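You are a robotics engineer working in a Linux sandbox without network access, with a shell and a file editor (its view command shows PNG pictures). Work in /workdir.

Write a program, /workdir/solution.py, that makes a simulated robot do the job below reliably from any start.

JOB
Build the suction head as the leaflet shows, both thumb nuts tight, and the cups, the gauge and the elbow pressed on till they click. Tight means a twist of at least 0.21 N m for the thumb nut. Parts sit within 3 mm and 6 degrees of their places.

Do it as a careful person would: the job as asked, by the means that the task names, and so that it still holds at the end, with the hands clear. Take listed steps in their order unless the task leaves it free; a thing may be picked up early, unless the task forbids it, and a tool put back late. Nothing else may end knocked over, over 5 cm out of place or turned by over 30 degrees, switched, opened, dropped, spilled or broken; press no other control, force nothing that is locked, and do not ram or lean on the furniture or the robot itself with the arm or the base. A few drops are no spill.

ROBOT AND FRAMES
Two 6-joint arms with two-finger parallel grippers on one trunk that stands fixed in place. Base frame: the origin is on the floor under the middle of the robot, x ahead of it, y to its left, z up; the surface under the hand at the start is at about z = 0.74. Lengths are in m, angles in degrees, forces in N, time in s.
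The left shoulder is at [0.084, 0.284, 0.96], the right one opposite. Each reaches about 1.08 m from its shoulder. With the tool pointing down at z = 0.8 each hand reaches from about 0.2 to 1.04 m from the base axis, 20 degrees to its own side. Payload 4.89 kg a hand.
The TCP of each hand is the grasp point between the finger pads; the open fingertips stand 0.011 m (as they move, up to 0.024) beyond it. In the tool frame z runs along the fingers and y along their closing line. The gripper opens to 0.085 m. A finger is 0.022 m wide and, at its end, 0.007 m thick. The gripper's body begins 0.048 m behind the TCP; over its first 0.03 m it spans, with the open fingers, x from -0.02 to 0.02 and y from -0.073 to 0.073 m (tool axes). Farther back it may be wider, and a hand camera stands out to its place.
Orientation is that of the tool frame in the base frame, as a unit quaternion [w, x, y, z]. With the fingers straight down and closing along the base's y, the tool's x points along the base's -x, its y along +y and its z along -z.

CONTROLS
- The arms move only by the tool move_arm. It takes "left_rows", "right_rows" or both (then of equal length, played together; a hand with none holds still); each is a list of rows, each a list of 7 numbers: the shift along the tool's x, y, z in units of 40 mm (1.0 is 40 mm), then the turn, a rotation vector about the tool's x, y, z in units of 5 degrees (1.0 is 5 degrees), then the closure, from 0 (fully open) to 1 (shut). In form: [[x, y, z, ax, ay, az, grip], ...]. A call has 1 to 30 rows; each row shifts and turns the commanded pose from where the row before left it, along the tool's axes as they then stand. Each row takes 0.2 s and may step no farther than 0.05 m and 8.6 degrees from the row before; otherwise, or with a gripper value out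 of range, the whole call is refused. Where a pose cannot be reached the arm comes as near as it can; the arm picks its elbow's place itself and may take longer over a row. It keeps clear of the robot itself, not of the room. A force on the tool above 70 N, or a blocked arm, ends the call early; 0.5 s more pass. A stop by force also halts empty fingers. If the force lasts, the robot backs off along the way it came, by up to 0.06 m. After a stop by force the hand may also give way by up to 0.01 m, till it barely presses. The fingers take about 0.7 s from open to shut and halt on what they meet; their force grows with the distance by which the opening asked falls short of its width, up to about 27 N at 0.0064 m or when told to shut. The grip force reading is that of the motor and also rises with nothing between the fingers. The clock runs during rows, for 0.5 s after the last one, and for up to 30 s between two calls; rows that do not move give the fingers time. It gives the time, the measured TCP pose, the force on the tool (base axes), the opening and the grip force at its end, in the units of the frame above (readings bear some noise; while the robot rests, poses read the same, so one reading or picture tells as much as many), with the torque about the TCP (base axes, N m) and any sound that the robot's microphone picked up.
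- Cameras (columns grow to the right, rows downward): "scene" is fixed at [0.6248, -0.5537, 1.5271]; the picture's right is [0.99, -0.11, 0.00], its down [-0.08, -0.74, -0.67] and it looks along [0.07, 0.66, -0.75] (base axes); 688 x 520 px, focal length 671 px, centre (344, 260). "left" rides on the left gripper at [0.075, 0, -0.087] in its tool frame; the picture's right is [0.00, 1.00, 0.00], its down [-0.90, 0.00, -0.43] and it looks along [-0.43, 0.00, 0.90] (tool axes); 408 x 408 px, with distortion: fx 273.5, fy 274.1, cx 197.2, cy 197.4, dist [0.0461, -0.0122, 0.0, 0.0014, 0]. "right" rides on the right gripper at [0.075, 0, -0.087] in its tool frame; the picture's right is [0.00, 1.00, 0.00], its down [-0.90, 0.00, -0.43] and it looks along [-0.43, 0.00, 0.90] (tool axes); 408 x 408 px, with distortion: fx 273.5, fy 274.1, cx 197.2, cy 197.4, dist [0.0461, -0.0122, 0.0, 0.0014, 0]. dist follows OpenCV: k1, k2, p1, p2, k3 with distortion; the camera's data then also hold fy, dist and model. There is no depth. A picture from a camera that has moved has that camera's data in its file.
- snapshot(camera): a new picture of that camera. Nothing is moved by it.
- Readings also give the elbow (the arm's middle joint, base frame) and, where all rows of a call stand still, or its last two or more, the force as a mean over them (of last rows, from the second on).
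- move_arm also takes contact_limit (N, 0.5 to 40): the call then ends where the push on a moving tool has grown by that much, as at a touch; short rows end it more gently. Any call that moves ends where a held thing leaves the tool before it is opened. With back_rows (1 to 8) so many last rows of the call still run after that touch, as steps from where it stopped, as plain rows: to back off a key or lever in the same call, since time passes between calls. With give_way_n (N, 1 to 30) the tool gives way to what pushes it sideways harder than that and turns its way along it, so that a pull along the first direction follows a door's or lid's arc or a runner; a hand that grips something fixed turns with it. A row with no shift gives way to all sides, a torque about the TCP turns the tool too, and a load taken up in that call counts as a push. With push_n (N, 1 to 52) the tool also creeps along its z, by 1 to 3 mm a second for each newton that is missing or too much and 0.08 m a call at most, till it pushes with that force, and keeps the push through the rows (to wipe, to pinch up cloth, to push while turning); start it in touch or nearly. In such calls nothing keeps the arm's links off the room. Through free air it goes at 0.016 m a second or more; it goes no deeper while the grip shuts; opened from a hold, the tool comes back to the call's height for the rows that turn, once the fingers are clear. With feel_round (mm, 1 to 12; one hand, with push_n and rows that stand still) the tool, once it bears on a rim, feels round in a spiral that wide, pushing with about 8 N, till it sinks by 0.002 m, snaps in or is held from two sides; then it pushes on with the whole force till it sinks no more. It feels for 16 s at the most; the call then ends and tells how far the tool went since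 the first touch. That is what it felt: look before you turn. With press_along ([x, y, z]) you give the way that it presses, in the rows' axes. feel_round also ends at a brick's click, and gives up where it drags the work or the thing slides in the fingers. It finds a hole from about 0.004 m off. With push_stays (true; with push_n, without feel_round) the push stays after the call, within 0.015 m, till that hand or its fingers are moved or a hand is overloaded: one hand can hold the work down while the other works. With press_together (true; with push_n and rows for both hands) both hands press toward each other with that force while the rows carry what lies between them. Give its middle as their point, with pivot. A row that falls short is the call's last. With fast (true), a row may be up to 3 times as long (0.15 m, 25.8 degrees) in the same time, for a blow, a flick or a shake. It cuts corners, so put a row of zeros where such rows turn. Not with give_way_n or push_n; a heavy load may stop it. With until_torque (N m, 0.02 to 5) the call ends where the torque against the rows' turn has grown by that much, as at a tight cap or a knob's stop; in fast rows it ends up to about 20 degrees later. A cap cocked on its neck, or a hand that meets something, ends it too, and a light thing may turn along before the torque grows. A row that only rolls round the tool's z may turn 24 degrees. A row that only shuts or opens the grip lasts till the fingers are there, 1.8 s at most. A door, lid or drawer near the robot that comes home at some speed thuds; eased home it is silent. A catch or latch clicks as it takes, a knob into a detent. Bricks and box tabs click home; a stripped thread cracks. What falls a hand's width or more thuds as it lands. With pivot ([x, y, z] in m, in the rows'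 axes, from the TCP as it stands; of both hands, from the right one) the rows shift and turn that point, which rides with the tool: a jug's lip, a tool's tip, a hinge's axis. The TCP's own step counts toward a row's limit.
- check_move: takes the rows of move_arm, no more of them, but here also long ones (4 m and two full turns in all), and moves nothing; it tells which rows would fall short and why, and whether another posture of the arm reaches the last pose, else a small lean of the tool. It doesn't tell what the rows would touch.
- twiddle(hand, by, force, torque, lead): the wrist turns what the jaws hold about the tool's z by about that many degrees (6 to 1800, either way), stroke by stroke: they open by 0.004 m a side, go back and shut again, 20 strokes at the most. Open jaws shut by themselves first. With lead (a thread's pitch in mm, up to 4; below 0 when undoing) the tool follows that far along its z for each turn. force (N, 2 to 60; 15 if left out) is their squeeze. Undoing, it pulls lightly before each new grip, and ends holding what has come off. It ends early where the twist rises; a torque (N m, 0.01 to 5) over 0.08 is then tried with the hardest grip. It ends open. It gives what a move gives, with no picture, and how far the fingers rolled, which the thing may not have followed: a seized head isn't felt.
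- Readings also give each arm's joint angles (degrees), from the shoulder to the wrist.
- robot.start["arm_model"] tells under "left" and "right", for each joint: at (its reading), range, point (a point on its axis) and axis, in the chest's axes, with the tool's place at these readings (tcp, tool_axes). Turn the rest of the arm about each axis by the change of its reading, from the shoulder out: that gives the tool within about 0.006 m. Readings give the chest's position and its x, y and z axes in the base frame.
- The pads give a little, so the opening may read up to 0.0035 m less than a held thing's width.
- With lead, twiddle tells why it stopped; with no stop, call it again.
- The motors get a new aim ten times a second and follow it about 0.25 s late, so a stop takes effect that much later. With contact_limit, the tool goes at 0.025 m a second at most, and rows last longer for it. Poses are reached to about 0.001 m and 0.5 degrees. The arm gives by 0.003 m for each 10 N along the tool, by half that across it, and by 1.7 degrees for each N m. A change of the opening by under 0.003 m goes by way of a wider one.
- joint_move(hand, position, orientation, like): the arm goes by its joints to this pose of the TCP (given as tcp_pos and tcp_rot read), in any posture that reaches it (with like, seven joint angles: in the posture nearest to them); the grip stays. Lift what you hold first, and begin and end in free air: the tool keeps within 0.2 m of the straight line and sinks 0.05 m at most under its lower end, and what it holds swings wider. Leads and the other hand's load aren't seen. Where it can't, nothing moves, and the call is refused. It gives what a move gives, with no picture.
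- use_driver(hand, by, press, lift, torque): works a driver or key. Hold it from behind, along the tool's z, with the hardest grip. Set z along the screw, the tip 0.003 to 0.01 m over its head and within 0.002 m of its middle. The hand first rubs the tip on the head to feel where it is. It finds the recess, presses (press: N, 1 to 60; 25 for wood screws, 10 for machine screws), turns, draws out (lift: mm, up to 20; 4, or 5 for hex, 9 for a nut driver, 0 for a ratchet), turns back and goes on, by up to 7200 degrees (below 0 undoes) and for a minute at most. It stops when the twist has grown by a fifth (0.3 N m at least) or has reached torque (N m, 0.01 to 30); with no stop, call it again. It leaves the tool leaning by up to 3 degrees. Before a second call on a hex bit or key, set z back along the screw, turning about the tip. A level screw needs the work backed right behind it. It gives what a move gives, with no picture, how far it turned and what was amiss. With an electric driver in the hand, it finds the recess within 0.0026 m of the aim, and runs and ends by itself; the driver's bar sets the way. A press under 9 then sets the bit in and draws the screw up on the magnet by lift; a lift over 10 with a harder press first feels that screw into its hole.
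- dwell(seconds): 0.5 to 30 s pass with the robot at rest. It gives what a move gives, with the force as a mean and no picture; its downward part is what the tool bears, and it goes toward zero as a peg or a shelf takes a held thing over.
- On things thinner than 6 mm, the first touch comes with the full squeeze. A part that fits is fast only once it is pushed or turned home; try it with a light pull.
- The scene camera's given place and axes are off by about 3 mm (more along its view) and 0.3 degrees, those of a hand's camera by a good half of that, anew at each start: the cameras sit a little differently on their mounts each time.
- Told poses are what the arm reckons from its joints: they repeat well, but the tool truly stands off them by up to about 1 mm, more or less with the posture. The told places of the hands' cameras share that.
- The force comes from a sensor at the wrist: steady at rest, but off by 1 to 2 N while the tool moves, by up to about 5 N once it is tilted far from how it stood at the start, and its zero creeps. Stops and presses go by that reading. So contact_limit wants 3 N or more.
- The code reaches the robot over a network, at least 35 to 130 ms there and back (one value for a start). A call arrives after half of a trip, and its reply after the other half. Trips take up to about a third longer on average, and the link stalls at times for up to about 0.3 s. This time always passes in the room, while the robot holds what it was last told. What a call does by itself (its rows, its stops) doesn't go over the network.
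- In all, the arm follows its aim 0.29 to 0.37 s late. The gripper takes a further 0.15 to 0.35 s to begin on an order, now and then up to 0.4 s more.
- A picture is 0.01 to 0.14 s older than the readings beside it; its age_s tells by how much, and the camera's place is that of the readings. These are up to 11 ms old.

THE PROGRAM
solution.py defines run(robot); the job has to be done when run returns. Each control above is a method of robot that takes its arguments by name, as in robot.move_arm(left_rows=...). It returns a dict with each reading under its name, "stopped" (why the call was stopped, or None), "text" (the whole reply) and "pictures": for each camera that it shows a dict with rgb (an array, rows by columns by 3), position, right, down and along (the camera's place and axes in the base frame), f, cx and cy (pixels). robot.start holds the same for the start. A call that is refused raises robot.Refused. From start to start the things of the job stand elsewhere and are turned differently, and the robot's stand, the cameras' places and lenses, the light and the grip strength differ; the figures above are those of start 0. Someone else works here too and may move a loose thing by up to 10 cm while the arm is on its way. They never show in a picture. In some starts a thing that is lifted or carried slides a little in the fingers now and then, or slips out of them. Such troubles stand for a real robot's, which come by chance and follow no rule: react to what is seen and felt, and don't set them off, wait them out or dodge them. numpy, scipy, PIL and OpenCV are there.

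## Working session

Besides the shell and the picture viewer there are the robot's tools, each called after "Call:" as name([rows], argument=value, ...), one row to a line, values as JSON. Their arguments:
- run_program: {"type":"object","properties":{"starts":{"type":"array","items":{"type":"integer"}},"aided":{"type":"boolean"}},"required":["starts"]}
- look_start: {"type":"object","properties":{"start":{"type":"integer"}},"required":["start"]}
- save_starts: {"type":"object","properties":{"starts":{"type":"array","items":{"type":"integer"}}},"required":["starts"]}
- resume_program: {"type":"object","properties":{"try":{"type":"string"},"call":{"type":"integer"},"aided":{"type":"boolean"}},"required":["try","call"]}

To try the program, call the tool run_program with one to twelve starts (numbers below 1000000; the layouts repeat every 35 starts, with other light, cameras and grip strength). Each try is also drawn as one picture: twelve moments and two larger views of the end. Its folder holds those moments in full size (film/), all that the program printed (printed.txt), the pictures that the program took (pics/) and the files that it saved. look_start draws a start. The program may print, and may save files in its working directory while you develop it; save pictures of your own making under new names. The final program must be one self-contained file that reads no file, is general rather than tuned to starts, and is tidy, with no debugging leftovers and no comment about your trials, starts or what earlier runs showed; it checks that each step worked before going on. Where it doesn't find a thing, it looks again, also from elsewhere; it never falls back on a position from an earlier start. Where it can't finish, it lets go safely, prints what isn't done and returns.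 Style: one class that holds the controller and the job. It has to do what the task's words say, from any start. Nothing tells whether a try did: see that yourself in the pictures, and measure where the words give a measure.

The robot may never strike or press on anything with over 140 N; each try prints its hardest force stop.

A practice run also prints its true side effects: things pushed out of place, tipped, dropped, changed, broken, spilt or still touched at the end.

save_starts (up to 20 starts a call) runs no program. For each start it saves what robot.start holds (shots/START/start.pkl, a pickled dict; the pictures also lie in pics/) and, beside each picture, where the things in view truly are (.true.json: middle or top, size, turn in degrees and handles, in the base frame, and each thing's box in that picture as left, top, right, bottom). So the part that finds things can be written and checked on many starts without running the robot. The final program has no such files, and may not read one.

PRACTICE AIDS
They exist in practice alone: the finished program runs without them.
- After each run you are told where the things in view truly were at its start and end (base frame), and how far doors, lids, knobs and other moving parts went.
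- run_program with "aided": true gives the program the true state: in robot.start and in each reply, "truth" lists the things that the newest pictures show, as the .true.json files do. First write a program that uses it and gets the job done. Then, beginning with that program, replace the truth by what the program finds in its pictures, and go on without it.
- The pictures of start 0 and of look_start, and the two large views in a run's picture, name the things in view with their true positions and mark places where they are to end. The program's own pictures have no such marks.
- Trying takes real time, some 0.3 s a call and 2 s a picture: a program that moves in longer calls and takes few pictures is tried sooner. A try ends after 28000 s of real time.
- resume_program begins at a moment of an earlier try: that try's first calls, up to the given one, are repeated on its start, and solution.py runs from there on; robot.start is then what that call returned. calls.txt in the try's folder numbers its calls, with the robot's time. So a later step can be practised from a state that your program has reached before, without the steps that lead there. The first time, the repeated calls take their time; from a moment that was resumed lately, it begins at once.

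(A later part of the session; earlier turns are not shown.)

View /workdir/runs/032_start105/film.png

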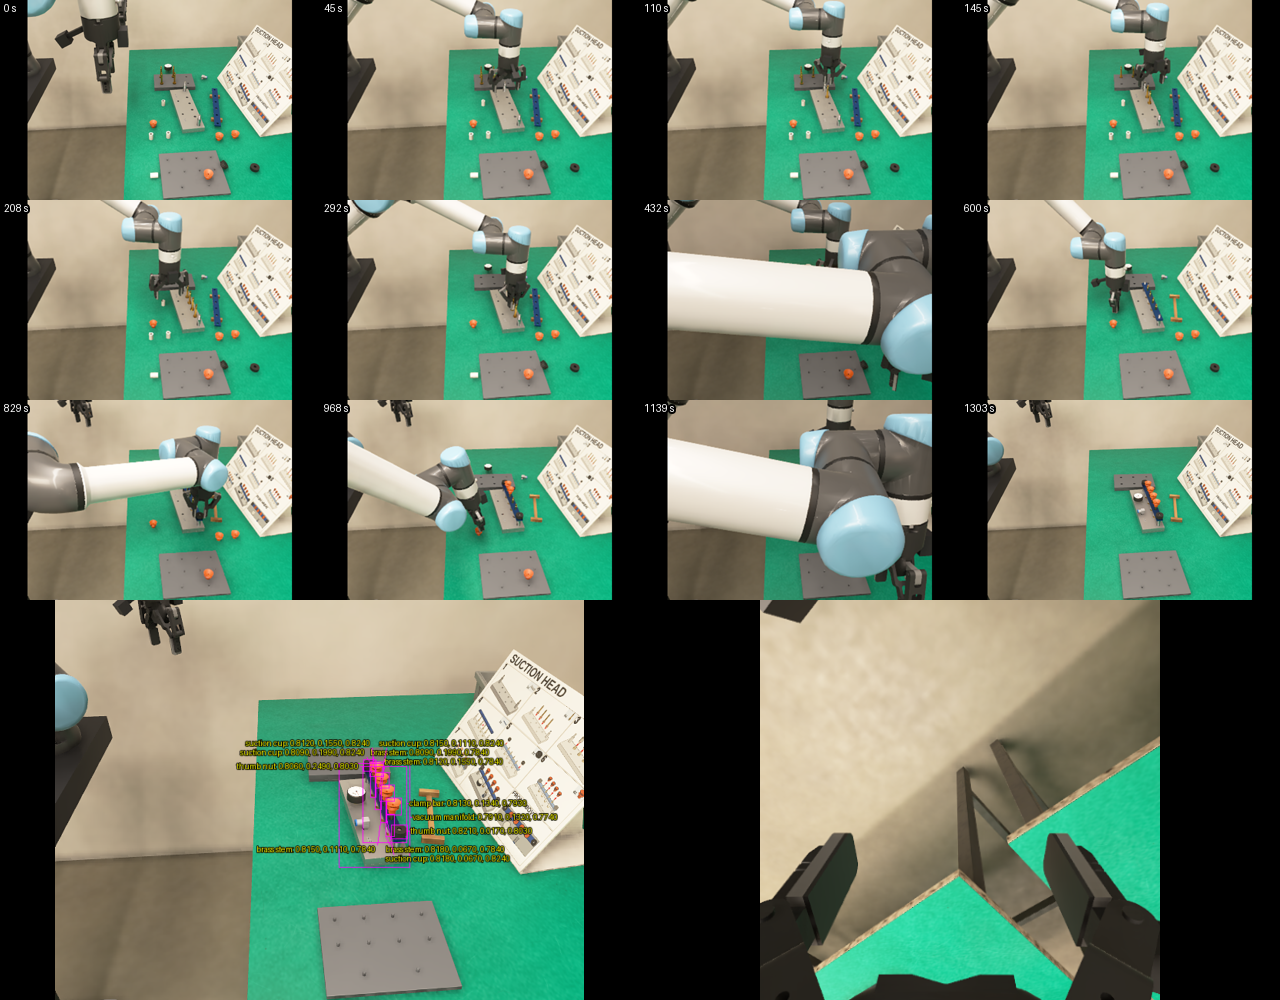

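```bash
cd /workdir && sed -n 1,400p src/60_job.py
```

```text
# ---------------------------------------------------------------- the controller and the job

# Spots in the tool frame at which a thing is looked at.
UNDER_CAMERA, AHEAD, ASLANT = (0.075, 0, 0.095), (0, 0, 0.075), (-0.04, 0, 0.065)
PITCH = 1.25 * MM  # of the studs' thread
TIGHT = 0.21  # N m
GIVE = 0.42 * MM  # of arm and pads, for each newton of push


class SuctionHeadBuilder:
    """Works with one hand at a time. A step that goes wrong raises RuntimeError and is redone."""

    def __init__(self, robot):
        self.robot, self.reading = robot, robot.start
        self.troubles = (RuntimeError, ValueError, cv2.error, robot.Refused)
        self.closure, self.mounts = dict.fromkeys(SIDES, 0.0), {}
        for hand in SIDES:
            view = make_view(robot.start["pictures"][hand])
            self.mounts[hand] = chain(inverse(self.tool(hand)), (view.eye, view.axes))
        self.hand, self.held, self.begun, self.fastened = "left", None, False, False
        self.things, self.table = [], None
        self.surveys, self.outdated, self.failures = 0, True, 0

    # ------------------------------------------------------------ moving

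    def tool(self, hand=None):
        hand = hand or self.hand
        return (np.array(self.reading[hand + "_tcp_pos"], float),
                Rotation.from_quat(np.roll(self.reading[hand + "_tcp_rot"], -1)).as_matrix())

    def roll(self, hand=None):
        return posture(hand or self.hand, self.tool(hand)).roll

    def gap(self, hand=None):
        return self.reading[(hand or self.hand) + "_finger_gap"]

    def downward(self):
        return (-self.tool()[1][2]).tolist()

    def load(self):
        return carry(self.held.hold, self.held.model.corners) if self.held else None

    def rows_along(self, hand, poses):
        return [[*map(float, a[1].T @ (b[0] - a[0]) / 0.04), *map(float, turn_vector(a[1].T @ b[1]) / 5),
                 self.closure[hand]] for a, b in zip([self.tool(hand)] + poses, poses)]

    def listen(self, reply):
        """Notes the snap of a part that clicks home, and the pop of one that comes off again."""
        for line in reply["text"].splitlines():
            for sound in re.findall("snap|click|pop", line) if line.startswith("heard") else ():
                self.fastened = sound != "pop"

    def play(self, rows, **options):
        """Runs rows, given by hand. Tells whether the stop that the options ask for came."""
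        for start in range(0, len(rows[self.hand]), 30):
            self.reading = self.robot.move_arm(
                **{hand + "_rows": own[start:start + 30] for hand, own in rows.items()}, **options)
            self.listen(self.reading)
            if self.held and self.gap() < self.held.width / 2:
                kind, self.held, self.outdated = self.held.kind, None, True
                raise RuntimeError(f"the {kind} slipped out of the fingers")
            if self.reading["stopped"]:
                if not options:
                    raise RuntimeError(self.reading["stopped"])
                return True
        return False

    def follow(self, poses, **options):
        return self.play({self.hand: self.rows_along(self.hand, poses)}, **options)

    def stand(self, rows, **options):
        return self.follow([self.tool()] * rows, **options)

    def shift(self, by, step=0.02, **options):
        """Moves in a straight line by whole millimetres, which are the steps that the arm takes."""
        by, count = np.round(by, 3), int(length(by) / step) + 1
        return self.follow([shifted(self.tool(), by * (k + 1) / count) for k in range(count)], **options)

    def set_opening(self, gap):
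        self.closure[self.hand] = float(np.clip(1 - gap / WIDE_OPEN, 0, 1))

    def travel(self, goal):
        """Goes up no higher than needed, across, and straight down to the pose."""
        hand, start, points = self.hand, self.tool(), obstacle_points(self.things)
        gap = WIDE_OPEN * (1 - self.closure[hand]) or self.gap()
        for level in np.arange(min(start[0][2], goal[0][2]), 1.25, 0.02):
            a, b = (in_reach(hand, shifted(end, max(0, level - end[0][2]) * Z)) for end in (start, goal))
            if all(clearance(hand, pose, gap, points, self.load()) > 12 * MM
                   for pose in [a] + way_between(hand, a, b, 0.5)[::-1]):
                break
        else:
            raise RuntimeError("there is no free way for the hand")
        legs = [way_between(hand, *leg) + [leg[1]] for leg in ((start, a), (a, b), (b, goal))
                if leg[0] is a or length(leg[1][0] - leg[0][0]) > 1e-4]
        self.follow(sum(legs, []))
        for last in (False, True):
            miss = chain(inverse(self.tool()), goal)
            if length(miss[0]) < 2.5 * MM and length(turn_vector(miss[1])) < 1.2:
                return
            if last or length(miss[0]) > 0.03:
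                raise RuntimeError("the hand did not get to its pose")
            self.follow(way_between(hand, self.tool(), goal))

    def rise(self, by):
        self.follow(way_between(self.hand, self.tool(), in_reach(self.hand, shifted(self.tool(), by * Z)), 0.4))

    def use(self, hand):
        """Takes the other hand out of the way, unless it is there already."""
        for other in SIDES.keys() - {hand}:
            aside = tool_pose(other, np.array([0.36, 0.5 * SIDES[other], 1.0]), -Z, 0)
            if length(self.tool(other)[0] - aside[0]) > 0.02:
                self.hand = other
                self.travel(aside)
        self.hand = hand or self.hand

    # ------------------------------------------------------------ looking

    def picture(self, hand=None):
        hand = hand or self.hand
        reply = self.robot.snapshot(camera=hand)
        self.listen(reply)
        view = make_view(reply["pictures"][hand])
        view.hand, view.tool, view.colours = hand, self.tool(hand), colours(view)
        view.eye, view.axes = chain(view.tool, self.mounts[hand])
        return knowing(view, [Record(kind="hand", model=hand_shape(round(self.gap(hand) / MM)), pose=view.tool)])

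    def past_load(self, view):
        """The view with what its own hand holds drawn in."""
        if self.held and view.hand == self.hand:
            return knowing(view, [Record(kind="load", model=self.held.model, pose=chain(view.tool, self.held.hold))])
        return view

    def look_at(self, point, spot=AHEAD, roll=None):
        """Takes a picture with the point at about this spot of the tool frame."""
        if not self.held:
            self.set_opening(WIDE_OPEN)
        pose = viewpoint(self.hand, point, spot, self.roll() if roll is None else roll,
                         self.gap() if self.held else WIDE_OPEN, obstacle_points(self.things), self.load())
        if pose is None:
            raise RuntimeError("there is no place to look from")
        self.travel(pose)
        return self.past_load(self.picture())

    def the(self, kind):
        return next((thing for thing in self.things if thing.kind == kind), None)

    def all_but(self, *left_out):
        return [thing for thing in self.things if not any(thing is other for other in left_out)]

    def loose(self, kind=None):
        return [thing for thing in self.things
                if thing.kind in PARTS and thing.seat is None and kind in (None, thing.kind)]

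    def note(self, kind, pose):
        """Keeps the pose of a large thing, and of all that sits on the manifold."""
        if self.the(kind):
            self.the(kind).pose = pose
        else:
            self.things.append(thing_at(kind, pose))
        for thing in self.things:
            if thing.seat:
                thing.pose = chain(self.the("manifold").pose, thing.seat)

    def sweep(self):
        """Takes pictures of the whole table with both hands, each time from other places and sides."""
        ahead, spin = [(0, 0), (0.06, 60), (0.03, -60), (-0.03, 0)][self.surveys % 4]
        self.surveys += 1
        lanes = np.array([0.17, 0, -0.17]) * -SIDES[self.hand]
        self.rise(max(0, 1.0 - self.tool()[0][2]))
        views = []
        for x, lane in [(0.56, lane) for lane in lanes] + [(0.8, lane) for lane in lanes[::-1]]:
            ways = {}
            for hand, side in SIDES.items():
                y = lane + 0.25 * side
                goal = np.array([x + ahead, y, 0.99]), turn(X, 85 * y * abs(y)) @ turn(Z, spin) @ FINGERS_DOWN
                ways[hand] = way_between(hand, self.tool(hand), in_reach(hand, goal))
            count = max(map(len, ways.values())) + 1
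            self.play({hand: self.rows_along(hand, way + way[-1:] * (count - len(way)))
                       for hand, way in ways.items()})
            views += [self.past_load(self.picture(hand)) for hand in SIDES]
        return views

    def note_table(self, views):
        """Keeps the table's edges, and the wall that stands a little beyond the left one."""
        self.table = find_table(views)
        left = min(-(offset + 0.8 * x) / y for x, y, offset in self.table if y > 0)
        self.note("wall", (np.array([0, left, TABLE]), EYE))

    def note_large(self, views):
        for kind in ("leaflet", "plate", "rack", "manifold"):
            pose, known = find_large(kind, views), self.the(kind)
            near = known and nearest_views(views, known.pose[0], 6)
            if near:
                kept = fit_pose(known.model, known.pose, near, SLIDING)
                if support(known.model, kept, near) > (0.85 * support(known.model, pose, near) if pose else 0.3):
                    pose = kept
            if pose:
                self.note(kind, pose)
            elif kind == "manifold":
                raise RuntimeError("the manifold is not to be seen")

    def calibrate(self, hand, far_views):
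        """Measures how the hand's camera sits, from views of the manifold at several rolls."""
        self.use(hand)
        manifold = self.the("manifold")
        views = [self.look_at(manifold.pose[0], (0.01, 0, 0.105), roll) for roll in (-110, 0, 110)]
        pose = max(manifold.pose, (manifold.pose[0], manifold.pose[1] @ turn(Z, 180)), key=lambda option: sum(
            slide_search(manifold.model, option, [view], 12 * MM)[0] for view in views))
        views += nearest_views([view for view in far_views if view.hand == hand], pose[0], 1)
        mount, pose = fit_mount(manifold.model, pose, views)
        views = [remounted(view, mount) for view in views[:3]]
        if min(support(manifold.model, pose, [view]) for view in views) < 0.36:
            raise RuntimeError("the manifold is not where it was")
        self.mounts[hand] = chain(inverse(views[0].tool), (views[0].eye, views[0].axes))
        self.note("manifold", pose)

    def survey(self):
        """Finds everything anew that is not yet on the manifold."""
        views = self.sweep()
        if not self.the("rest"):
            self.note_table(views)
            self.note_large(views)
            for hand in ("right", "left"):
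                self.calibrate(hand, views)
            for view in views:
                view.eye, view.axes = chain(view.tool, self.mounts[view.hand])
        self.note_large(views)
        before, self.things = self.loose(), self.all_but(*self.loose())
        missing = [kind for kind, _ in LEAFLET]
        for thing in self.things + [self.held]:
            if thing and thing.kind in missing:
                missing.remove(thing.kind)
        bar = "bar" in missing and find_bar([knowing(view, self.things) for view in views], self.table)
        if bar:
            self.note("bar", bar)
            if not self.the("rest"):
                self.note("rest", shifted(bar, (TABLE - bar[0][2]) * Z))
        parts = find_parts(views, self.table, np.array([0.75, 0, 0]), 0.39, 0.72, self.things)
        for thing in sorted(parts, key=lambda thing: -thing.merit):
            if thing.kind in missing:
                missing.remove(thing.kind)
            elif thing.merit < 0.33:
                continue
            self.things.append(thing)
        self.things += [hidden for hidden in before if hidden.kind in missing and hidden.kind != "bar" and all(
            length(middle_of(hidden) - middle_of(thing)) > 24 * MM for thing in self.loose())]
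        self.outdated = False

    def refit(self, board, views):
        """Measures the manifold or the rack again."""
        views = [knowing(view, self.all_but(board, self.the("leaflet"), self.the("wall"))) for view in views]
        pose = fit_pose(board.model, board.pose, views, SLIDING)
        if support(board.model, pose, views) < 0.55:
            tries = [slide_search(board.model, (board.pose[0], turn(Z, yaw) @ board.pose[1]), views, 14 * MM)
                     for yaw in range(-8, 9)]
            moved = fit_pose(board.model, max(tries, key=first)[1], views, SLIDING)
            if support(board.model, moved, views) > max(0.5, support(board.model, pose, views) + 0.12):
                pose = moved
        if support(board.model, pose, views) < 0.36:
            self.outdated = True
            raise RuntimeError(f"the {board.kind} is not where it was")
        self.note(board.kind, pose)

    def examine(self, known):
        """Looks closely at where a part should be: from two sides and, while in doubt, from more.

        Gives the part that lies there, or None.
        """
        point, roll = middle_of(known), wrap(self.roll() + 70 * min(self.failures, 1))

        def at_point(things):
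            near = [(length(middle_of(thing) - point), thing) for thing in things if thing.kind != "bar"]
            return [thing for distance, thing in sorted(near, key=first) if distance < 24 * MM]

        others, views = self.all_but(*at_point(self.loose())), [self.look_at(point, UNDER_CAMERA, roll)]
        for spot, spin in ((AHEAD, 0), (ASLANT, 50), (ASLANT, 130)):
            views.append(self.look_at(point, spot, roll - np.copysign(spin, roll)))
            for board in (self.the("manifold"), self.the("rack")):
                if board and ground_height([board], point) > TABLE:
                    self.refit(board, views)
            found = find_parts(views, self.table, point * [1, 1, 0], 0.05, 0.05, others, [known])
            thing = next(iter(at_point(found)), None)
            if thing and thing.merit > 0.53 - 0.04 * len(views):
                break
        if thing is None and known.merit > 0.45:
            thing = still_there(known, [knowing(view, others + found) for view in views])
            found += [thing] if thing else []
        self.things = others + found
        return thing

    def examine_bar(self):
        bar = self.the("bar")
        views = [knowing(self.look_at(middle_of(bar), np.add(spot, 0.04 * Z)), self.all_but(bar, self.the("rest")))
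                 for spot in (UNDER_CAMERA, AHEAD)]
        bar.pose = settle_bar(slide_search(bar.model, bar.pose, views, 8 * MM)[1], views)
        return bar if support(bar.model, bar.pose, views) > 0.36 else None

    def measure_hold(self, view, ways, slides=(0,)):
        """Measures how the part sits between the fingers, free to differ in the given ways.

        A stubby part that fits badly like that may have slid far, or tipped between the pads.
        """
        held = self.held
        pose, across = chain(view.tool, held.hold), view.tool[1][:, 1]
        pivot = carry(pose, held.pivot)

        def best_fit(guesses, free):
            fits = [fit_pose(held.model, guess, [view], free) for guess in guesses]
            return max(((support(held.model, fit, [view]) - 5 * length(carry(fit, held.pivot) - pivot), fit)
                        for fit in fits), key=first)

        merit, best = best_fit([shifted(pose, -slide * MM * Z) for slide in slides], ways)
        if merit < 0.5 and held.kind in STUBBY:
            tips = [turn(across, degrees) for degrees in range(-90, 91, 10)]
            aside = unit(np.cross(across, pivot - view.eye))
            guesses = [(pivot + k * MM * aside + tip @ (pose[0] - pivot), tip @ pose[1])
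                       for tip in tips for k in range(-6, 7, 3)]
            other, tipped = best_fit(guesses, freedoms(EYE, [across]))
            differs = length(carry(tipped, held.pivot) - pivot) > 4 * MM or angle(tipped[1][:, 2], pose[1][:, 2]) > 5
            if differs and other > max(0.44, merit + 0.14):
                merit, best = other, tipped
        if merit > 0.25:
            held.hold = chain(inverse(view.tool), best)

    def check_hold(self):
        """Measures by a new picture how far the part has slid in the fingers. Gives the picture."""
        view, kind = self.picture(), self.held.kind
        self.measure_hold(view, freedoms([Z, view.tool[1][:, 1]], [Z] * (kind == "bar")),
                          range(-10, 31 if kind == "stem" else 11, 5))
        return self.past_load(view)

    # ------------------------------------------------------------ planning

    @staticmethod
    def target(poses, board=None, slide=0, lean=60, care=1, seat=None, leads_on=lambda pose: True):
        return Record(poses=poses, board=board, slide=slide, lean=lean, care=care, seat=seat, leads_on=leads_on)

    def seat_target(self, kind, seat):
        manifold = self.the("manifold")
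        return self.target([(0, chain(manifold.pose, (seat[0], seat[1] @ spin))) for spin in same_looking(kind)],
                           manifold, PARTS[kind].slide * MM, lean=35, care=3, seat=seat)

    def table_target(self, thing, attitudes, above=0, **more):
        spots = free_spots(obstacle_points(self.all_but(thing)), self.table) + above * Z
        turned = [turn(Z, yaw) @ attitude for attitude in attitudes for yaw in range(0, 360, 20)]
        return self.target([(0.2 * k, (spot - axes @ thing.model.middle * [1, 1, 0]
                                       - (thing.model.corners @ axes[2]).min() * Z, axes))
                            for k, spot in enumerate(spots) for axes in turned], **more)

    def upright_target(self, thing):
        """Where a part can stand between two grasps: on the table, or in a free hole of the rack.

        An elbow that is upright already is best set down turned as it is to sit.
        """
        rack = self.the("rack")
        if not (PARTS[thing.kind].spigot and rack):
            return self.table_target(thing, [EYE])
        holes = [carry(rack.pose, np.array([x, y, 6]) * MM) for x, y in RACK_HOLES]
        others = obstacle_points([other for other in self.loose() if other is not thing])
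        free = [hole for hole in holes if length((others - hole)[:, :2]).min(initial=1) > 22 * MM]
        seated = heading(self.the("manifold").pose[1] @ dict(LEAFLET)[thing.kind][1] @ X)
        matters = thing.kind == "elbow" and tilt_of(thing.pose) < 30
        return self.target([(matters * abs(wrap(yaw - seated)) / 200, (hole, turn(Z, yaw)))
                            for hole in free for yaw in range(0, 360, 15)], rack, 12 * MM, lean=55, care=1.5)

    def lying_target(self, thing):
        """Where a part can lie on its side such that the next grasp can stand it up."""
        upright, known = self.upright_target(thing), {}

        def leads_on(pose):
            if id(pose) not in known:
                known[id(pose)] = self.grasp_for(thing, upright, pose) is not None
            return known[id(pose)]

        axis, tilt = X if thing.kind == "elbow" else Y, 95 if thing.kind == "stem" else 90
        return self.table_target(thing, [turn(axis, tilt), turn(axis, -tilt)], leads_on=leads_on)

    def grasp_for(self, thing, target, pose=None):
        others, imagined = self.all_but(thing), thing_at(thing.kind, pose or thing.pose)
        corners = carry(imagined.pose, thing.model.corners)
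        below = [other for other in others if middle_of(other)[2] < middle_of(imagined)[2] or other.kind != "bar"]
        ground = min(ground_height(below, corners).max(), corners[:, 2].min() + MM)
        if not target.poses:
            return None
        return best_grasp(imagined, max(ground, TABLE), target, obstacle_points(others),
                          {hand: self.roll(hand) for hand in SIDES}, 0.4 * self.failures)

    def next_move(self, thing, seat):
        """The grasp and target that get a part to its seat or, failing that, a step nearer."""
        to_seat = self.seat_target(thing.kind, seat)
        direct, standing = self.grasp_for(thing, to_seat), tilt_of(thing.pose) < 30
        over_seat = to_seat.poses[0][1][0] + 0.09 * Z
        plain = PARTS[thing.kind].spigot or not any(
            reaches(hand, tool_pose(hand, over_seat, -Z, 0)) for hand in SIDES)
        if direct and (direct.lean < 11 or thing.kind == "bar" or (standing and (plain or self.failures > 2))):
            return direct, to_seat
        steps = [self.upright_target]
        if not standing:
```

```bash
cd /workdir && sed -n 400,760p src/60_job.py
```

```text
        if not standing:
            steps += [self.lying_target, lambda thing: self.table_target(
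                thing, [thing.pose[1] @ spin for spin in same_looking(thing.kind)[:1]])]
        for step in steps:
            target = step(thing)
            grasp = self.grasp_for(thing, target)
            if grasp:
                return grasp, target
        return direct, to_seat

    def hand_for(self, point):
        """The working hand if it reaches the point with ease, else the nearer one."""
        away = {hand: length((point - shoulder)[:2]) for hand, shoulder in SHOULDERS.items()}
        return self.hand if away[self.hand] < 0.9 else min(away, key=away.get)

    # ------------------------------------------------------------ handling parts

    def fetch(self, kind, seat):
        """Picks up a part of this kind. Gives the target that it is to be taken to."""
        place, hemmed_in = carry(self.the("manifold").pose, seat[0]), None
        for known in sorted(self.loose(kind), key=lambda thing: length(middle_of(thing) - place)):
            self.use(self.hand_for(middle_of(known)))
            thing = self.examine_bar() if kind == "bar" else self.examine(known)
            if thing is None or thing.kind != kind:
                break
            grasp, target = self.next_move(thing, seat)
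            if grasp:
                self.pick(thing, grasp)
                if not self.lift():
                    self.release()
                    raise RuntimeError(f"the {kind} is held down")
                return target
            hemmed_in = thing
        else:
            if hemmed_in:
                self.draw_out(hemmed_in)
                raise RuntimeError(f"the {kind} had to be drawn into the open")
        self.outdated = True
        raise RuntimeError(f"no {kind} is where it was last seen")

    def draw_out(self, thing):
        """Sets the shut fingers on a part that they can't close round, and slides it into the open."""
        hand, tool, way = best_drag(thing, obstacle_points(self.all_but(thing)), self.table, self.failures)
        self.use(hand)
        self.set_opening(2 * MM)
        self.travel(shifted(tool, 15 * MM * Z))
        if self.shift(-19 * MM * Z, 2 * MM, contact_limit=3):
            self.shift(way, 2 * MM, push_n=4, press_along=self.downward())
            thing.pose = shifted(thing.pose, 0.7 * way)
        self.rise(0.04)

    def pick(self, thing, grasp):
        """Closes the fingers on a part, after a last look from just above it."""
        self.use(grasp.hand)
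        corners = carry(thing.pose, thing.model.corners)
        above = corners[:, 2].max() - carry(grasp.pose, grasp.grip.point)[2] + 22 * MM
        self.set_opening(grasp.opening)
        self.travel(shifted(grasp.tool, above * Z))
        views = [knowing(self.picture(), self.all_but(thing))]
        pose = fit_pose(thing.model, grasp.pose, views, freedoms([X, Y]))
        if presence(thing.kind, pose, views) < 0.25:
            raise RuntimeError(f"the {thing.kind} has been moved")
        tool = shifted(grasp.tool, pose[0] - grasp.pose[0])
        if self.shift(tool[0] - self.tool()[0], 4 * MM, contact_limit=7):
            if self.tool()[0][2] > tool[0][2] + 2 * MM:
                raise RuntimeError(f"the fingers met something on their way to the {thing.kind}")
        self.set_opening(0)
        self.stand(1)
        if abs(self.gap() - grasp.grip.width + MM) > 3.5 * MM:
            raise RuntimeError(f"the fingers did not get a good hold of the {thing.kind}")
        hold = chain(inverse(self.tool()), pose)
        point, axes = carry(hold, grasp.grip.point) * [1, 0, 1], hold[1]
        if thing.kind in ("elbow", "bar"):
            axes = turn_onto(axes @ grasp.grip.axes[:, 1], Y) @ axes
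        else:
            axes = turn_onto(axes[:, 2], axes[:, 2] * [1, 0, 1]) @ axes
        self.things = self.all_but(thing)
        self.held = Record(kind=thing.kind, model=thing.model, width=grasp.grip.width,
                           pivot=grasp.grip.point, hold=(point - axes @ grasp.grip.point, axes))
        turns = [Z, grasp.pose[1][:, 0]] if thing.kind == "bar" else []
        self.measure_hold(knowing(self.picture(), self.things), freedoms([X, Y], turns))

    def lift(self, step=5 * MM):
        """Lifts the part with a light pull. Tells whether it came; if not, it is set back."""
        start, push = self.tool()[0], self.reading[self.hand + "_wrist_force"][2]
        if push > 6:
            self.shift(push * GIVE * Z)
        if self.shift(22 * MM * Z, step, contact_limit=8 if self.held.kind in CLICKING else 4.5):
            self.shift(start - self.tool()[0], 2 * MM, contact_limit=10)
            return False
        return True

    def held_pose(self):
        return chain(self.tool(), self.held.hold)

    def release(self):
        """Opens the fingers a little and lifts them clear. Gives the part as it was left."""
        thing, width, self.held = thing_at(self.held.kind, self.held_pose()), self.held.width, None
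        self.things.append(thing)
        self.set_opening(width + 8 * MM)
        self.stand(1)
        top = carry(thing.pose, thing.model.corners)[:, 2].max()
        self.rise(top + 35 * MM - self.tool()[0][2])
        return thing

    def lower(self, goal, step=2 * MM, limit=5):
        """Lowers the part to just under the goal, or till it touches. Gives its height over it."""
        self.shift(goal[0] - MM * Z - self.held_pose()[0], step, contact_limit=limit)
        return self.held_pose()[0][2] - goal[0][2]

    def line_up(self, board, place, height):
        """Brings the part over a place on a board, by a picture that shows them both."""
        def tool_at(above):
            return chain(shifted(chain(board.pose, place), above * Z), inverse(self.held.hold))

        self.travel(tool_at(height + 16 * MM))
        self.refit(board, [self.check_hold()])
        aim, tool = tool_at(height + 9 * MM), self.tool()
        half_degrees = np.round(2 * turn_vector(aim[1] @ tool[1].T))
        if length(half_degrees) > 12 or length((aim[0] - tool[0])[:2]) > 8 * MM:
            raise RuntimeError(f"the {self.held.kind} or the {board.kind} has shifted")
        aim = aim[0], turn(half_degrees, length(half_degrees) / 2) @ tool[1]
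        self.follow(way_between(self.hand, tool, aim))
        self.shift(chain(board.pose, place)[0] + (height + 4 * MM) * Z - self.held_pose()[0])

    def insert(self, board, place, slide):
        """Slides the part into or onto its place. Where it catches: pushes, then feels for the way in."""
        self.line_up(board, place, slide)
        goal = chain(board.pose, place)
        deep = {"nut": 9.5 * MM, "cup": 7 * MM}.get(self.held.kind, 6 * MM)
        height, stalls = self.lower(goal), 0
        while height > deep and not self.fastened:
            if stalls == 0:
                self.stand(6, push_n=8, press_along=self.downward())
            elif stalls == 1:
                self.stand(2, push_n=8, press_along=self.downward(), feel_round=4)
            else:
                raise RuntimeError(f"the {self.held.kind} did not go in")
            before, height = height, self.held_pose()[0][2] - goal[0][2]
            stalls = 0 if height < before - 1.5 * MM else stalls + 1
            if height > deep and not stalls:
                height = self.lower(shifted(self.held_pose(), -height * Z))

    def fasten(self, seat):
        """Screws a nut down; presses any other part, till it clicks."""
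        if self.held.kind == "nut":
            self.screw_down(seat)
        for force in (12, 25):
            if not self.fastened:
                self.stand(8, push_n=force, press_along=self.downward())
                if self.held_pose()[0][2] < TABLE + seat[0][2] - 12 * MM:
                    raise RuntimeError(f"the {self.held.kind} has missed its seat")

    def deliver(self, target):
        """Takes the part in the hand to the target, and leaves it there."""
        held = self.held
        _, pose = best_placing(self.hand, held.hold, held.width, target, obstacle_points(self.things), self.roll())
        if pose is None:
            raise RuntimeError(f"the {held.kind} can not be put down as it is held")
        if target.board:
            self.begun, self.fastened = bool(target.seat), False
            self.insert(target.board, chain(inverse(target.board.pose), pose), target.slide)
        else:
            self.travel(chain(shifted(pose, 20 * MM * Z), inverse(held.hold)))
            if self.lower(pose, limit=4) > 12 * MM:
                self.outdated = True
                raise RuntimeError("something lies where a part was to be put down")
        if target.seat and held.kind in FASTENED:
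            self.fasten(target.seat)
        self.release()

    def arc(self, centre, step, most=360):
        """Poses that take the hand clockwise round an upright axis, as far as it can go."""
        tool, points, poses = self.tool(), obstacle_points(self.things), []
        spare = 0.7 * MM if step < 0 else -0.7 * MM
        for degrees in np.arange(1, most // abs(step) + 1) * step:
            spin = turn(-Z, degrees)
            pose = centre + spin @ (tool[0] - centre), spin @ tool[1]
            if not reaches(self.hand, pose, 0, 2 * spare) or clearance(self.hand, pose, 0.036, points) < spare:
                break
            poses.append(pose)
        return poses

    def twist(self):
        """The wrist's moment about the upright through the nut."""
        force, moment = (np.array(self.reading[self.hand + name]) for name in ("_wrist_force", "_moment"))
        return (moment + np.cross(-15 * MM * self.tool()[1][:, 2], force))[2]

    def screw_down(self, seat):
        """Turns the nut in the hand down its stud, stroke by stroke, till the wrist feels it tight."""
        held, self.held, manifold = self.held, None, self.the("manifold")
        snug = tight = False
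        to_go = min(chain(self.tool(), held.hold)[0][2] - chain(manifold.pose, seat)[0][2], 7.5 * MM) / PITCH * 360
        while not tight:
            if to_go < -900:
                raise RuntimeError("the nut did not come tight")
            self.set_opening(held.width + 9 * MM)
            self.stand(1)
            back = self.arc(chain(manifold.pose, seat)[0], -20, 60 if snug else 360) or [self.tool()]
            self.follow(back + back[-1:], fast=True)
            self.refit(manifold, [self.picture()])
            centre = chain(manifold.pose, seat)[0]
            nut = centre + max(0, to_go - 120) / 360 * PITCH * Z
            self.shift(nut - chain(self.tool(), held.hold)[0])
            idle = self.twist()
            self.set_opening(0)
            self.stand(1)
            if abs(self.gap() - held.width) > 4 * MM:
                raise RuntimeError("the nut is not between the fingers")
            step = 2 if snug else 20 if to_go > 250 else 6
            stroke = self.arc(centre, step, {2: 60, 20: to_go - 200, 6: 360}[step])
            if not stroke:
                raise RuntimeError("the hand has no room to turn the nut")
            if snug:
                tight, snug = self.tighten(centre, idle, len(stroke)), False
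            else:
                snug = self.follow(stroke, fast=step > 8, until_torque=0.1)
            to_go -= step * (1 if snug else len(stroke))
        self.held, self.fastened = held, True

    def tighten(self, centre, idle, steps):
        """Turns on by small steps, till the twist is well over tight or the fingers slip round.

        Tells whether two readings in a row showed the nut to be tight.
        """
        twists = [0]
        for _ in range(steps):
            self.follow(self.arc(centre, 1, 2) or [self.tool()])
            twists.append(self.twist() - idle)
            if min(twists[-2:]) > TIGHT + 0.09 or twists[-1] > 2 * TIGHT:
                return True
        return np.minimum(twists[1:], twists[:-1])[:-6].max(initial=0) > TIGHT + 0.03

    def inspect(self, kind, seat):
        """Looks at a seat. Gives the part that is on it, all the way down or not, or None."""
        manifold, views = self.the("manifold"), []
        thing = thing_at(kind, chain(manifold.pose, seat))
        presumed = [other for other in self.loose() if length((other.pose[0] - thing.pose[0])[:2]) < 10 * MM]
        others = self.all_but(*presumed)
        self.things.append(thing)
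        for spin in (0, 70, 70):
            roll = self.roll() - np.copysign(spin, self.roll())
            views.append(self.look_at(middle_of(thing), roll=roll))
            self.refit(manifold, views)
            goal, clear = chain(manifold.pose, seat), [knowing(view, others) for view in views]
            ways = freedoms([Z, views[0].tool[1][:, 1]], [Z] * (kind == "elbow"))
            fits = [fit_pose(thing.model, shifted(goal, z * MM * Z), clear, ways)
                    for z in range(0, PARTS[kind].slide + 3, 4)]
            thing.merit, pose = max(((presence(kind, fit, clear), fit) for fit in fits), key=first)
            settled = len(views) == 3 or is_seated(pose, goal)
            if settled and thing.merit > 0.4 - 0.04 * len(views):
                thing.pose, self.things = pose, others + [thing]
                return thing
        self.things, self.outdated = others, self.outdated or bool(presumed)
        return None

    # ------------------------------------------------------------ the job

    def advance(self, kind, seat):
        """Makes the next move toward having a part on this seat. Tells whether it is there."""
        if self.outdated:
            self.survey()
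        if self.held:
            self.check_hold()
            self.deliver(self.target_for_load(seat))
            return False
        thing = self.begun and self.inspect(kind, seat)
        if self.begun and not thing:
            self.begun = False
            raise RuntimeError(f"the {kind} is not on its seat")
        if not thing:
            self.deliver(self.fetch(kind, seat))
            return False
        goal = chain(self.the("manifold").pose, seat)
        if is_seated(thing.pose, goal) and (self.fastened or kind not in FASTENED):
            thing.seat, thing.pose = seat, goal
            return True
        self.failures += 1
        grasp = self.grasp_for(thing, self.seat_target(kind, seat))
        if grasp is None:
            raise RuntimeError(f"the {kind} is not down on its seat and can not be taken")
        self.fastened = False
        self.pick(thing, grasp)
        if kind in CLICKING:
            self.fasten(seat)
        if self.fastened or not self.lift(MM):
            self.fasten(seat)
            self.fastened |= self.failures > 3
            self.release()
        return False

    def install(self, kind, seat):
        """Gets one part to its seat, by as many moves as that takes."""
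        self.failures, self.begun, self.fastened = 0, False, False
        for _ in range(24):
            try:
                if self.advance(kind, seat):
                    return True
            except self.troubles as trouble:
                print(f"Trying again: {trouble}.")
                self.failures += 1
                self.back_off()
            if self.failures > 10:
                break
        return False

    def target_for_load(self, seat):
        """Where to go with a part that is still in the hand after something went wrong."""
        held, points = self.held, obstacle_points(self.things)
        thing = thing_at(held.kind, self.held_pose())
        tips_beyond = max(0, fingertip(held.width) + 3 * MM - self.load()[:, 2].max())
        targets = [self.upright_target(thing), self.table_target(thing, [thing.pose[1]]),
                   self.table_target(thing, [FINGERS_DOWN @ held.hold[1]], above=tips_beyond)]
        if seat and (self.failures % 3 or thing.kind == "bar"):
            targets.insert(0, self.seat_target(thing.kind, seat))
        return next((target for target in targets
                     if best_placing(self.hand, held.hold, held.width, target, points, 0)[1]), targets[-1])

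    def back_off(self):
        """Gets the hand up into free air without pulling anything along."""
        try:
            if not self.held:
                self.set_opening(self.gap() + 8 * MM)
                self.stand(1)
            elif self.tool()[0][2] < TABLE + 0.14 and not self.lift(2 * MM):
                self.release()
            self.rise(max(0, TABLE + 0.17 - self.tool()[0][2]))
        except self.troubles as trouble:
            print(f"While backing off: {trouble}.")

    def clear_hands(self):
        """Puts down what is still held, and takes both hands away from the work."""
        for _ in range(3):
            try:
                if self.held:
                    self.deliver(self.target_for_load(None))
                self.use(None)
                return
            except self.troubles as trouble:
                print(f"While clearing the hands: {trouble}.")
                self.back_off()

    def build(self):
        for done, (kind, seat) in enumerate(LEAFLET):
            if not self.install(kind, seat):
                print("Not done:", ", ".join(kind for kind, _ in LEAFLET[done:]))
                break
        else:
            print("The suction head is built: both nuts are tight; cups, gauge and elbow have clicked.")
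        self.clear_hands()


def run(robot):
    SuctionHeadBuilder(robot).build()
```

```bash
cd /workdir && sed -n 146,319p src/30_finding.py; tail -90 runs/032_start105/calls.txt | cut -c1-200
```

```text
def unexplained(view):
    """Pixels that differ from the table or the board that should show there; shadows do not."""
    odd = np.zeros(view.ground.shape, bool)
    for number in np.unique(view.ground[view.ground > 0]):
        region = view.ground == number
        plain = region & (view.colours["table"] if number == 1 else ~view.colours["cup"])
        for _ in range(2):
            weight = plain.astype(np.float32)
            usual = cv2.blur(view.rgb * weight[..., None], (91, 91)) / (
                cv2.blur(weight, (91, 91))[..., None] + 1e-4) + 1
            shade = (view.rgb * usual).sum(2) / (usual ** 2).sum(2)
            shade = shade.clip(0.4, 1.25) if number == 1 else shade.clip(0.85, 1.02)
            differs = length(view.rgb - shade[..., None] * usual) > 0.17 * shade * length(usual) + 5
            plain = plain & ~differs
        odd |= region & differs
    odd = cv2.morphologyEx(np.uint8(odd), cv2.MORPH_CLOSE, disc(2))
    _, labels, sizes, _ = cv2.connectedComponentsWithStats(1 - odd, connectivity=4)
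    return (odd > 0) | (sizes[labels, cv2.CC_STAT_AREA] < 400)


def resting_poses(kind, place):
    """Each way in which a part can lie with its thickest part over this place on the ground.

    On a board it may also stand in a hole, or lean down from there to the table.
    """
    part, model, rise = PARTS[kind], SHAPES[kind], place[2] - TABLE
    attitudes = [turn(Y, tilt) for tilt in part.tilts]
    if kind == "elbow":
        attitudes += [turn(X, 90), turn(X, -90)]
    for attitude in attitudes:
        heights, erect = [-(model.corners @ attitude[2]).min()], abs(attitude[2, 2]) > 0.99
        if rise > 15 * MM and part.spigot and attitude[2, 2] > 0.99:
            heights.append(-12 * MM)
        elif rise > 0 and (attitude[2, 2] < -0.2 if kind == "stem" else kind == "nut" and not erect):
            heights = [heights[0] - rise] + heights * (kind == "nut")
        step = 360 if erect and kind != "elbow" else 10 if kind == "stem" else 20
        for yaw, height in itertools.product(range(0, 360, step), heights):
            axes = turn(Z, yaw) @ attitude
            yield place - axes[:, 2] * [1, 1, 0] * part.thickest * MM + height * Z, axes


def place_of(thing, things):
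    """The place on the ground under a part's thickest part."""
    x, y, _ = point = carry(thing.pose, PARTS[thing.kind].thickest * MM * Z)
    return np.array([x, y, ground_height(things, point)])


def presence(kind, pose, views):
    """How well edges and colour bear out this part in this pose, as far as it is in sight."""
    model, tinted = SHAPES[kind], []
    for view in views:
        nearer = length(carry(pose, model.middle) - view.eye) < view.depth + 10 * MM
        tinted += list(view.colours[kind][nearer & (silhouette(view, model, pose) > 0)])
    return support(model, pose, views) * min(1, 1.5 * np.sum(tinted) / (len(tinted) + 10))


def still_there(known, views):
    """The part as it lies now, if its edges show about where it was; else None."""
    thing = thing_at(known.kind, fit_pose(known.model, known.pose, views, LEVEL))
    thing.merit = presence(thing.kind, thing.pose, views)
    return thing if thing.merit > 0.28 else None


def is_seated(pose, goal):
    """Whether a part is on its seat. As it can't be lower than that, a low fit counts for less."""
    off, turned = chain(inverse(goal), pose)
    return length(off * [1, 1, 1 if off[2] > 0 else 0.6]) < 3 * MM and length(turn_vector(turned)) < 5


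def likeness(kind, pose, views):
    """How well edges, colour and the bare ground round it agree with this part in this pose.

    On the grey boards, shadows look odd too, and in a glare a nut's top does not.
    """
    model, counts = SHAPES[kind], np.array([0, 10, 0, 10.0])
    for view in views:
        mask = silhouette(view, model, pose)
        wide = round(1 / length(carry(pose, model.middle) - view.eye)) + 1
        open_ground, tinted = view.ground > 0, view.colours[kind]
        inside = open_ground & (mask > 0)
        rim = open_ground & (cv2.dilate(mask, disc(wide)) > cv2.dilate(mask, disc(2)))
        anyway = np.where((view.ground[inside] > 1) & (kind == "nut"), 0.75, 0.3)
        spill = (tinted & view.odd)[rim] * np.where(view.ground[rim] > 1, 0.5, 1)
        counts += [(tinted[inside] * np.maximum(anyway, view.odd[inside])).sum(),
                   0.8 * inside.sum() + 0.2 * mask.sum(), spill.sum(), rim.sum()]
    return support(model, pose, views) * counts[0] / counts[1] * (1 - counts[2] / counts[3]) ** 2


def identify(place, views):
    """The part, and its pose, that best explains what lies at this place: (likeness, thing)."""
    patch = np.concatenate([grid(place + z * Z, 4 * MM, 4 * MM, 2 * MM) for z in (7 * MM, 30 * MM)])
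    views, guesses, found = nearest_views(views, place + 10 * MM * Z, 4), [], [(0, None)]
    for kind in (kind for kind in PARTS if views and kind != "bar"):
        tinted, odd = np.sum([[lookup(mask & (view.ground > 0), project(view, patch)).sum()
                               for mask in (view.odd & view.colours[kind], view.odd)] for view in views], 0)
        if tinted >= 0.25 * odd and (odd or kind == "nut"):
            tries = [slide_search(SHAPES[kind], pose, views[:3], 8 * MM) for pose in resting_poses(kind, place)]
            tries.sort(key=lambda guess: -guess[0] * np.mean(
                [0.3 + lookup(view.colours[kind], project(view, carry(guess[1], SHAPES[kind].cloud)))
                 for view in views[:3]]))
            guesses += [(kind, pose) for k, (_, pose) in enumerate(tries)
                        if k < 4 or (kind != "elbow" and abs(pose[1][2, 2]) > 0.99)]
    for kind, pose in guesses:
        pose = fit_pose(SHAPES[kind], pose, views, SLIDING, (4, 3, 2, 1.5))
        found.append((likeness(kind, pose, views), thing_at(kind, pose)))
    for _, thing in sorted(found[1:], key=first)[-4:]:
        pose = fit_pose(thing.model, thing.pose, views, ANY_WAY, (6, 6, 5, 5, 4, 4, 3, 3, 2, 2, 1.5))
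        raised = carry(pose, thing.model.middle)[2] - middle_of(thing)[2]
        if angle(pose[1][:, 2], thing.pose[1][:, 2]) < 5 and abs(raised) < 3 * MM:
            pose = fit_pose(thing.model, shifted(pose, -raised * Z), views, freedoms([X, Y], EYE))
        if -2 * MM < carry(pose, thing.model.corners)[:, 2].min() - TABLE < place[2] - TABLE + 6 * MM:
            found.append((0.88 * likeness(thing.kind, pose, views), thing_at(thing.kind, pose)))
    return max(found, key=first)


def overlaps(thing, others):
    """Whether a part would reach into other things, its spigot apart."""
    cloud = thing.model.cloud
    points = carry(thing.pose, cloud[cloud[:, 2] >= 12 * MM * PARTS[thing.kind].spigot])
    inside = [(carry(inverse(other.pose), points) @ planes[:, :3].T + planes[:, 3]).max(1) < -2 * MM
              for other in others for planes in other.model.planes]
    return np.any(inside, axis=0).mean() > 0.1


def beside(views, things):
    """The views with these things drawn in, and with what is left over marked as odd."""
    views = [knowing(view, things) for view in views]
    for view in views:
        view.odd = unexplained(view)
    return views


def find_parts(views, table, middle, half_x, half_y, things, expected=()):
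    """The small parts in this area that are not yet among the things."""
    views = beside(views, things)
    odd, found = [view.odd for view in views], []
    places = [(np.inf, place_of(thing, things), None) for thing in expected]
    cells = grid(middle, half_x + 0.04, half_y + 0.04, 2 * MM)
    cells[..., 2] = ground_height(things, cells)
    on_table = from_edge(table, cells) > -4 * MM
    wanted = on_table & (abs(cells - middle)[..., :2] < (half_x, half_y)).all(2)
    for height, least in ((7 * MM, 1.3), (23 * MM, 2.8)):
        filled, _ = mostly(views, odd, cells + height * Z)
        clutter = cv2.dilate(cv2.erode(np.uint8(filled | ~on_table), disc(18)), disc(19))
        size = cv2.distanceTransform(np.uint8(filled > clutter), cv2.DIST_L2, 5)
        size = (size + cv2.GaussianBlur(size, (0, 0), 1)) / 2
        peaks = wanted & (size >= least) & (size > cv2.dilate(size, disc(1)) - 0.5)
        places += [(s, p, height) for s, p in zip(size[peaks], cells[peaks])]
    tried, doubtful = [np.zeros(3)], []

    def accept(merit, thing):
        if not overlaps(thing, things + found):
            thing.merit = merit
            found.append(thing)
            views[:] = [knowing(view, [thing]) for view in views]

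    for _, place, height in sorted(places, key=first, reverse=True):
        explained = height and not mostly(views, odd, place + height * Z)[0]
        if explained or length(np.array(tried) - place).min() < 10 * MM:
            continue
        tried.append(place)
        merit, thing = identify(place, views)
        if merit > 0.12 and length(place_of(thing, things) - place) > 4 * MM:
            merit, thing = max((merit, thing), identify(place_of(thing, things), views), key=first)
        if merit > 0.42:
            accept(merit, thing)
        elif merit > 0.2:
            doubtful.append((merit, thing))
    for merit, thing in sorted(doubtful, key=first, reverse=True):
        if likeness(thing.kind, thing.pose, nearest_views(views, middle_of(thing), 4)) > 0.18:
            accept(merit, thing)
    return found
652 1109.0 s move_arm
653 1109.0 s snapshot
654 1109.4 s snapshot
655 1111.3 s move_arm
656 1111.3 s snapshot
657 1111.4 s snapshot
658 1113.4 s move_arm
659 1113.4 s snapshot
660 1113.5 s snapshot
661 1138.8 s move_arm
662 1139.7 s move_arm
663 1140.7 s move_arm
664 1143.2 s move_arm
665 1143.3 s snapshot
666 1143.4 s snapshot
667 1146.1 s move_arm
668 1146.2 s snapshot
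669 1146.2 s snapshot
670 1148.0 s move_arm
671 1148.1 s snapshot
672 1148.2 s snapshot
673 1150.4 s move_arm
674 1150.5 s snapshot
675 1150.5 s snapshot
676 1153.3 s move_arm
677 1153.3 s snapshot
678 1153.4 s snapshot
679 1155.5 s move_arm
680 1155.6 s snapshot
681 1155.7 s snapshot
682 1182.4 s move_arm
683 1183.3 s move_arm
684 1186.8 s move_arm
685 1186.9 s snapshot
686 1188.3 s move_arm
687 1188.3 s snapshot
688 1193.9 s move_arm
689 1194.0 s snapshot
690 1196.4 s move_arm
691 1198.5 s move_arm
692 1198.5 s snapshot
693 1200.3 s move_arm
694 1206.1 s move_arm
695 1209.0 s move_arm
696 1210.5 s move_arm
697 1211.6 s move_arm
698 1214.0 s move_arm
699 1214.1 s snapshot
700 1215.5 s move_arm
701 1215.5 s snapshot
702 1225.4 s move_arm
703 1226.6 s move_arm
704 1226.6 s snapshot
705 1229.3 s move_arm
706 1231.5 s move_arm
707 1231.5 s snapshot
708 1233.8 s move_arm
709 1237.9 s move_arm
710 1237.9 s snapshot
711 1239.0 s move_arm
712 1240.0 s move_arm
713 1242.5 s move_arm
714 1243.7 s move_arm
715 1244.8 s move_arm
716 1248.0 s move_arm
717 1248.1 s snapshot
718 1249.5 s move_arm
719 1249.5 s snapshot
720 1255.7 s move_arm
721 1255.7 s snapshot
722 1265.1 s move_arm
723 1265.1 s snapshot
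724 1267.6 s move_arm
725 1269.0 s move_arm
726 1269.2 s snapshot
727 1271.1 s move_arm
728 1276.4 s move_arm
729 1276.4 s snapshot
730 1277.5 s move_arm
731 1278.4 s move_arm
732 1279.8 s move_arm
733 1281.8 s move_arm
734 1288.5 s move_arm
735 1290.8 s move_arm
736 1293.2 s move_arm
737 1295.4 s move_arm
738 1296.5 s move_arm
739 1298.4 s move_arm
740 1298.5 s snapshot
741 1302.5 s move_arm
```

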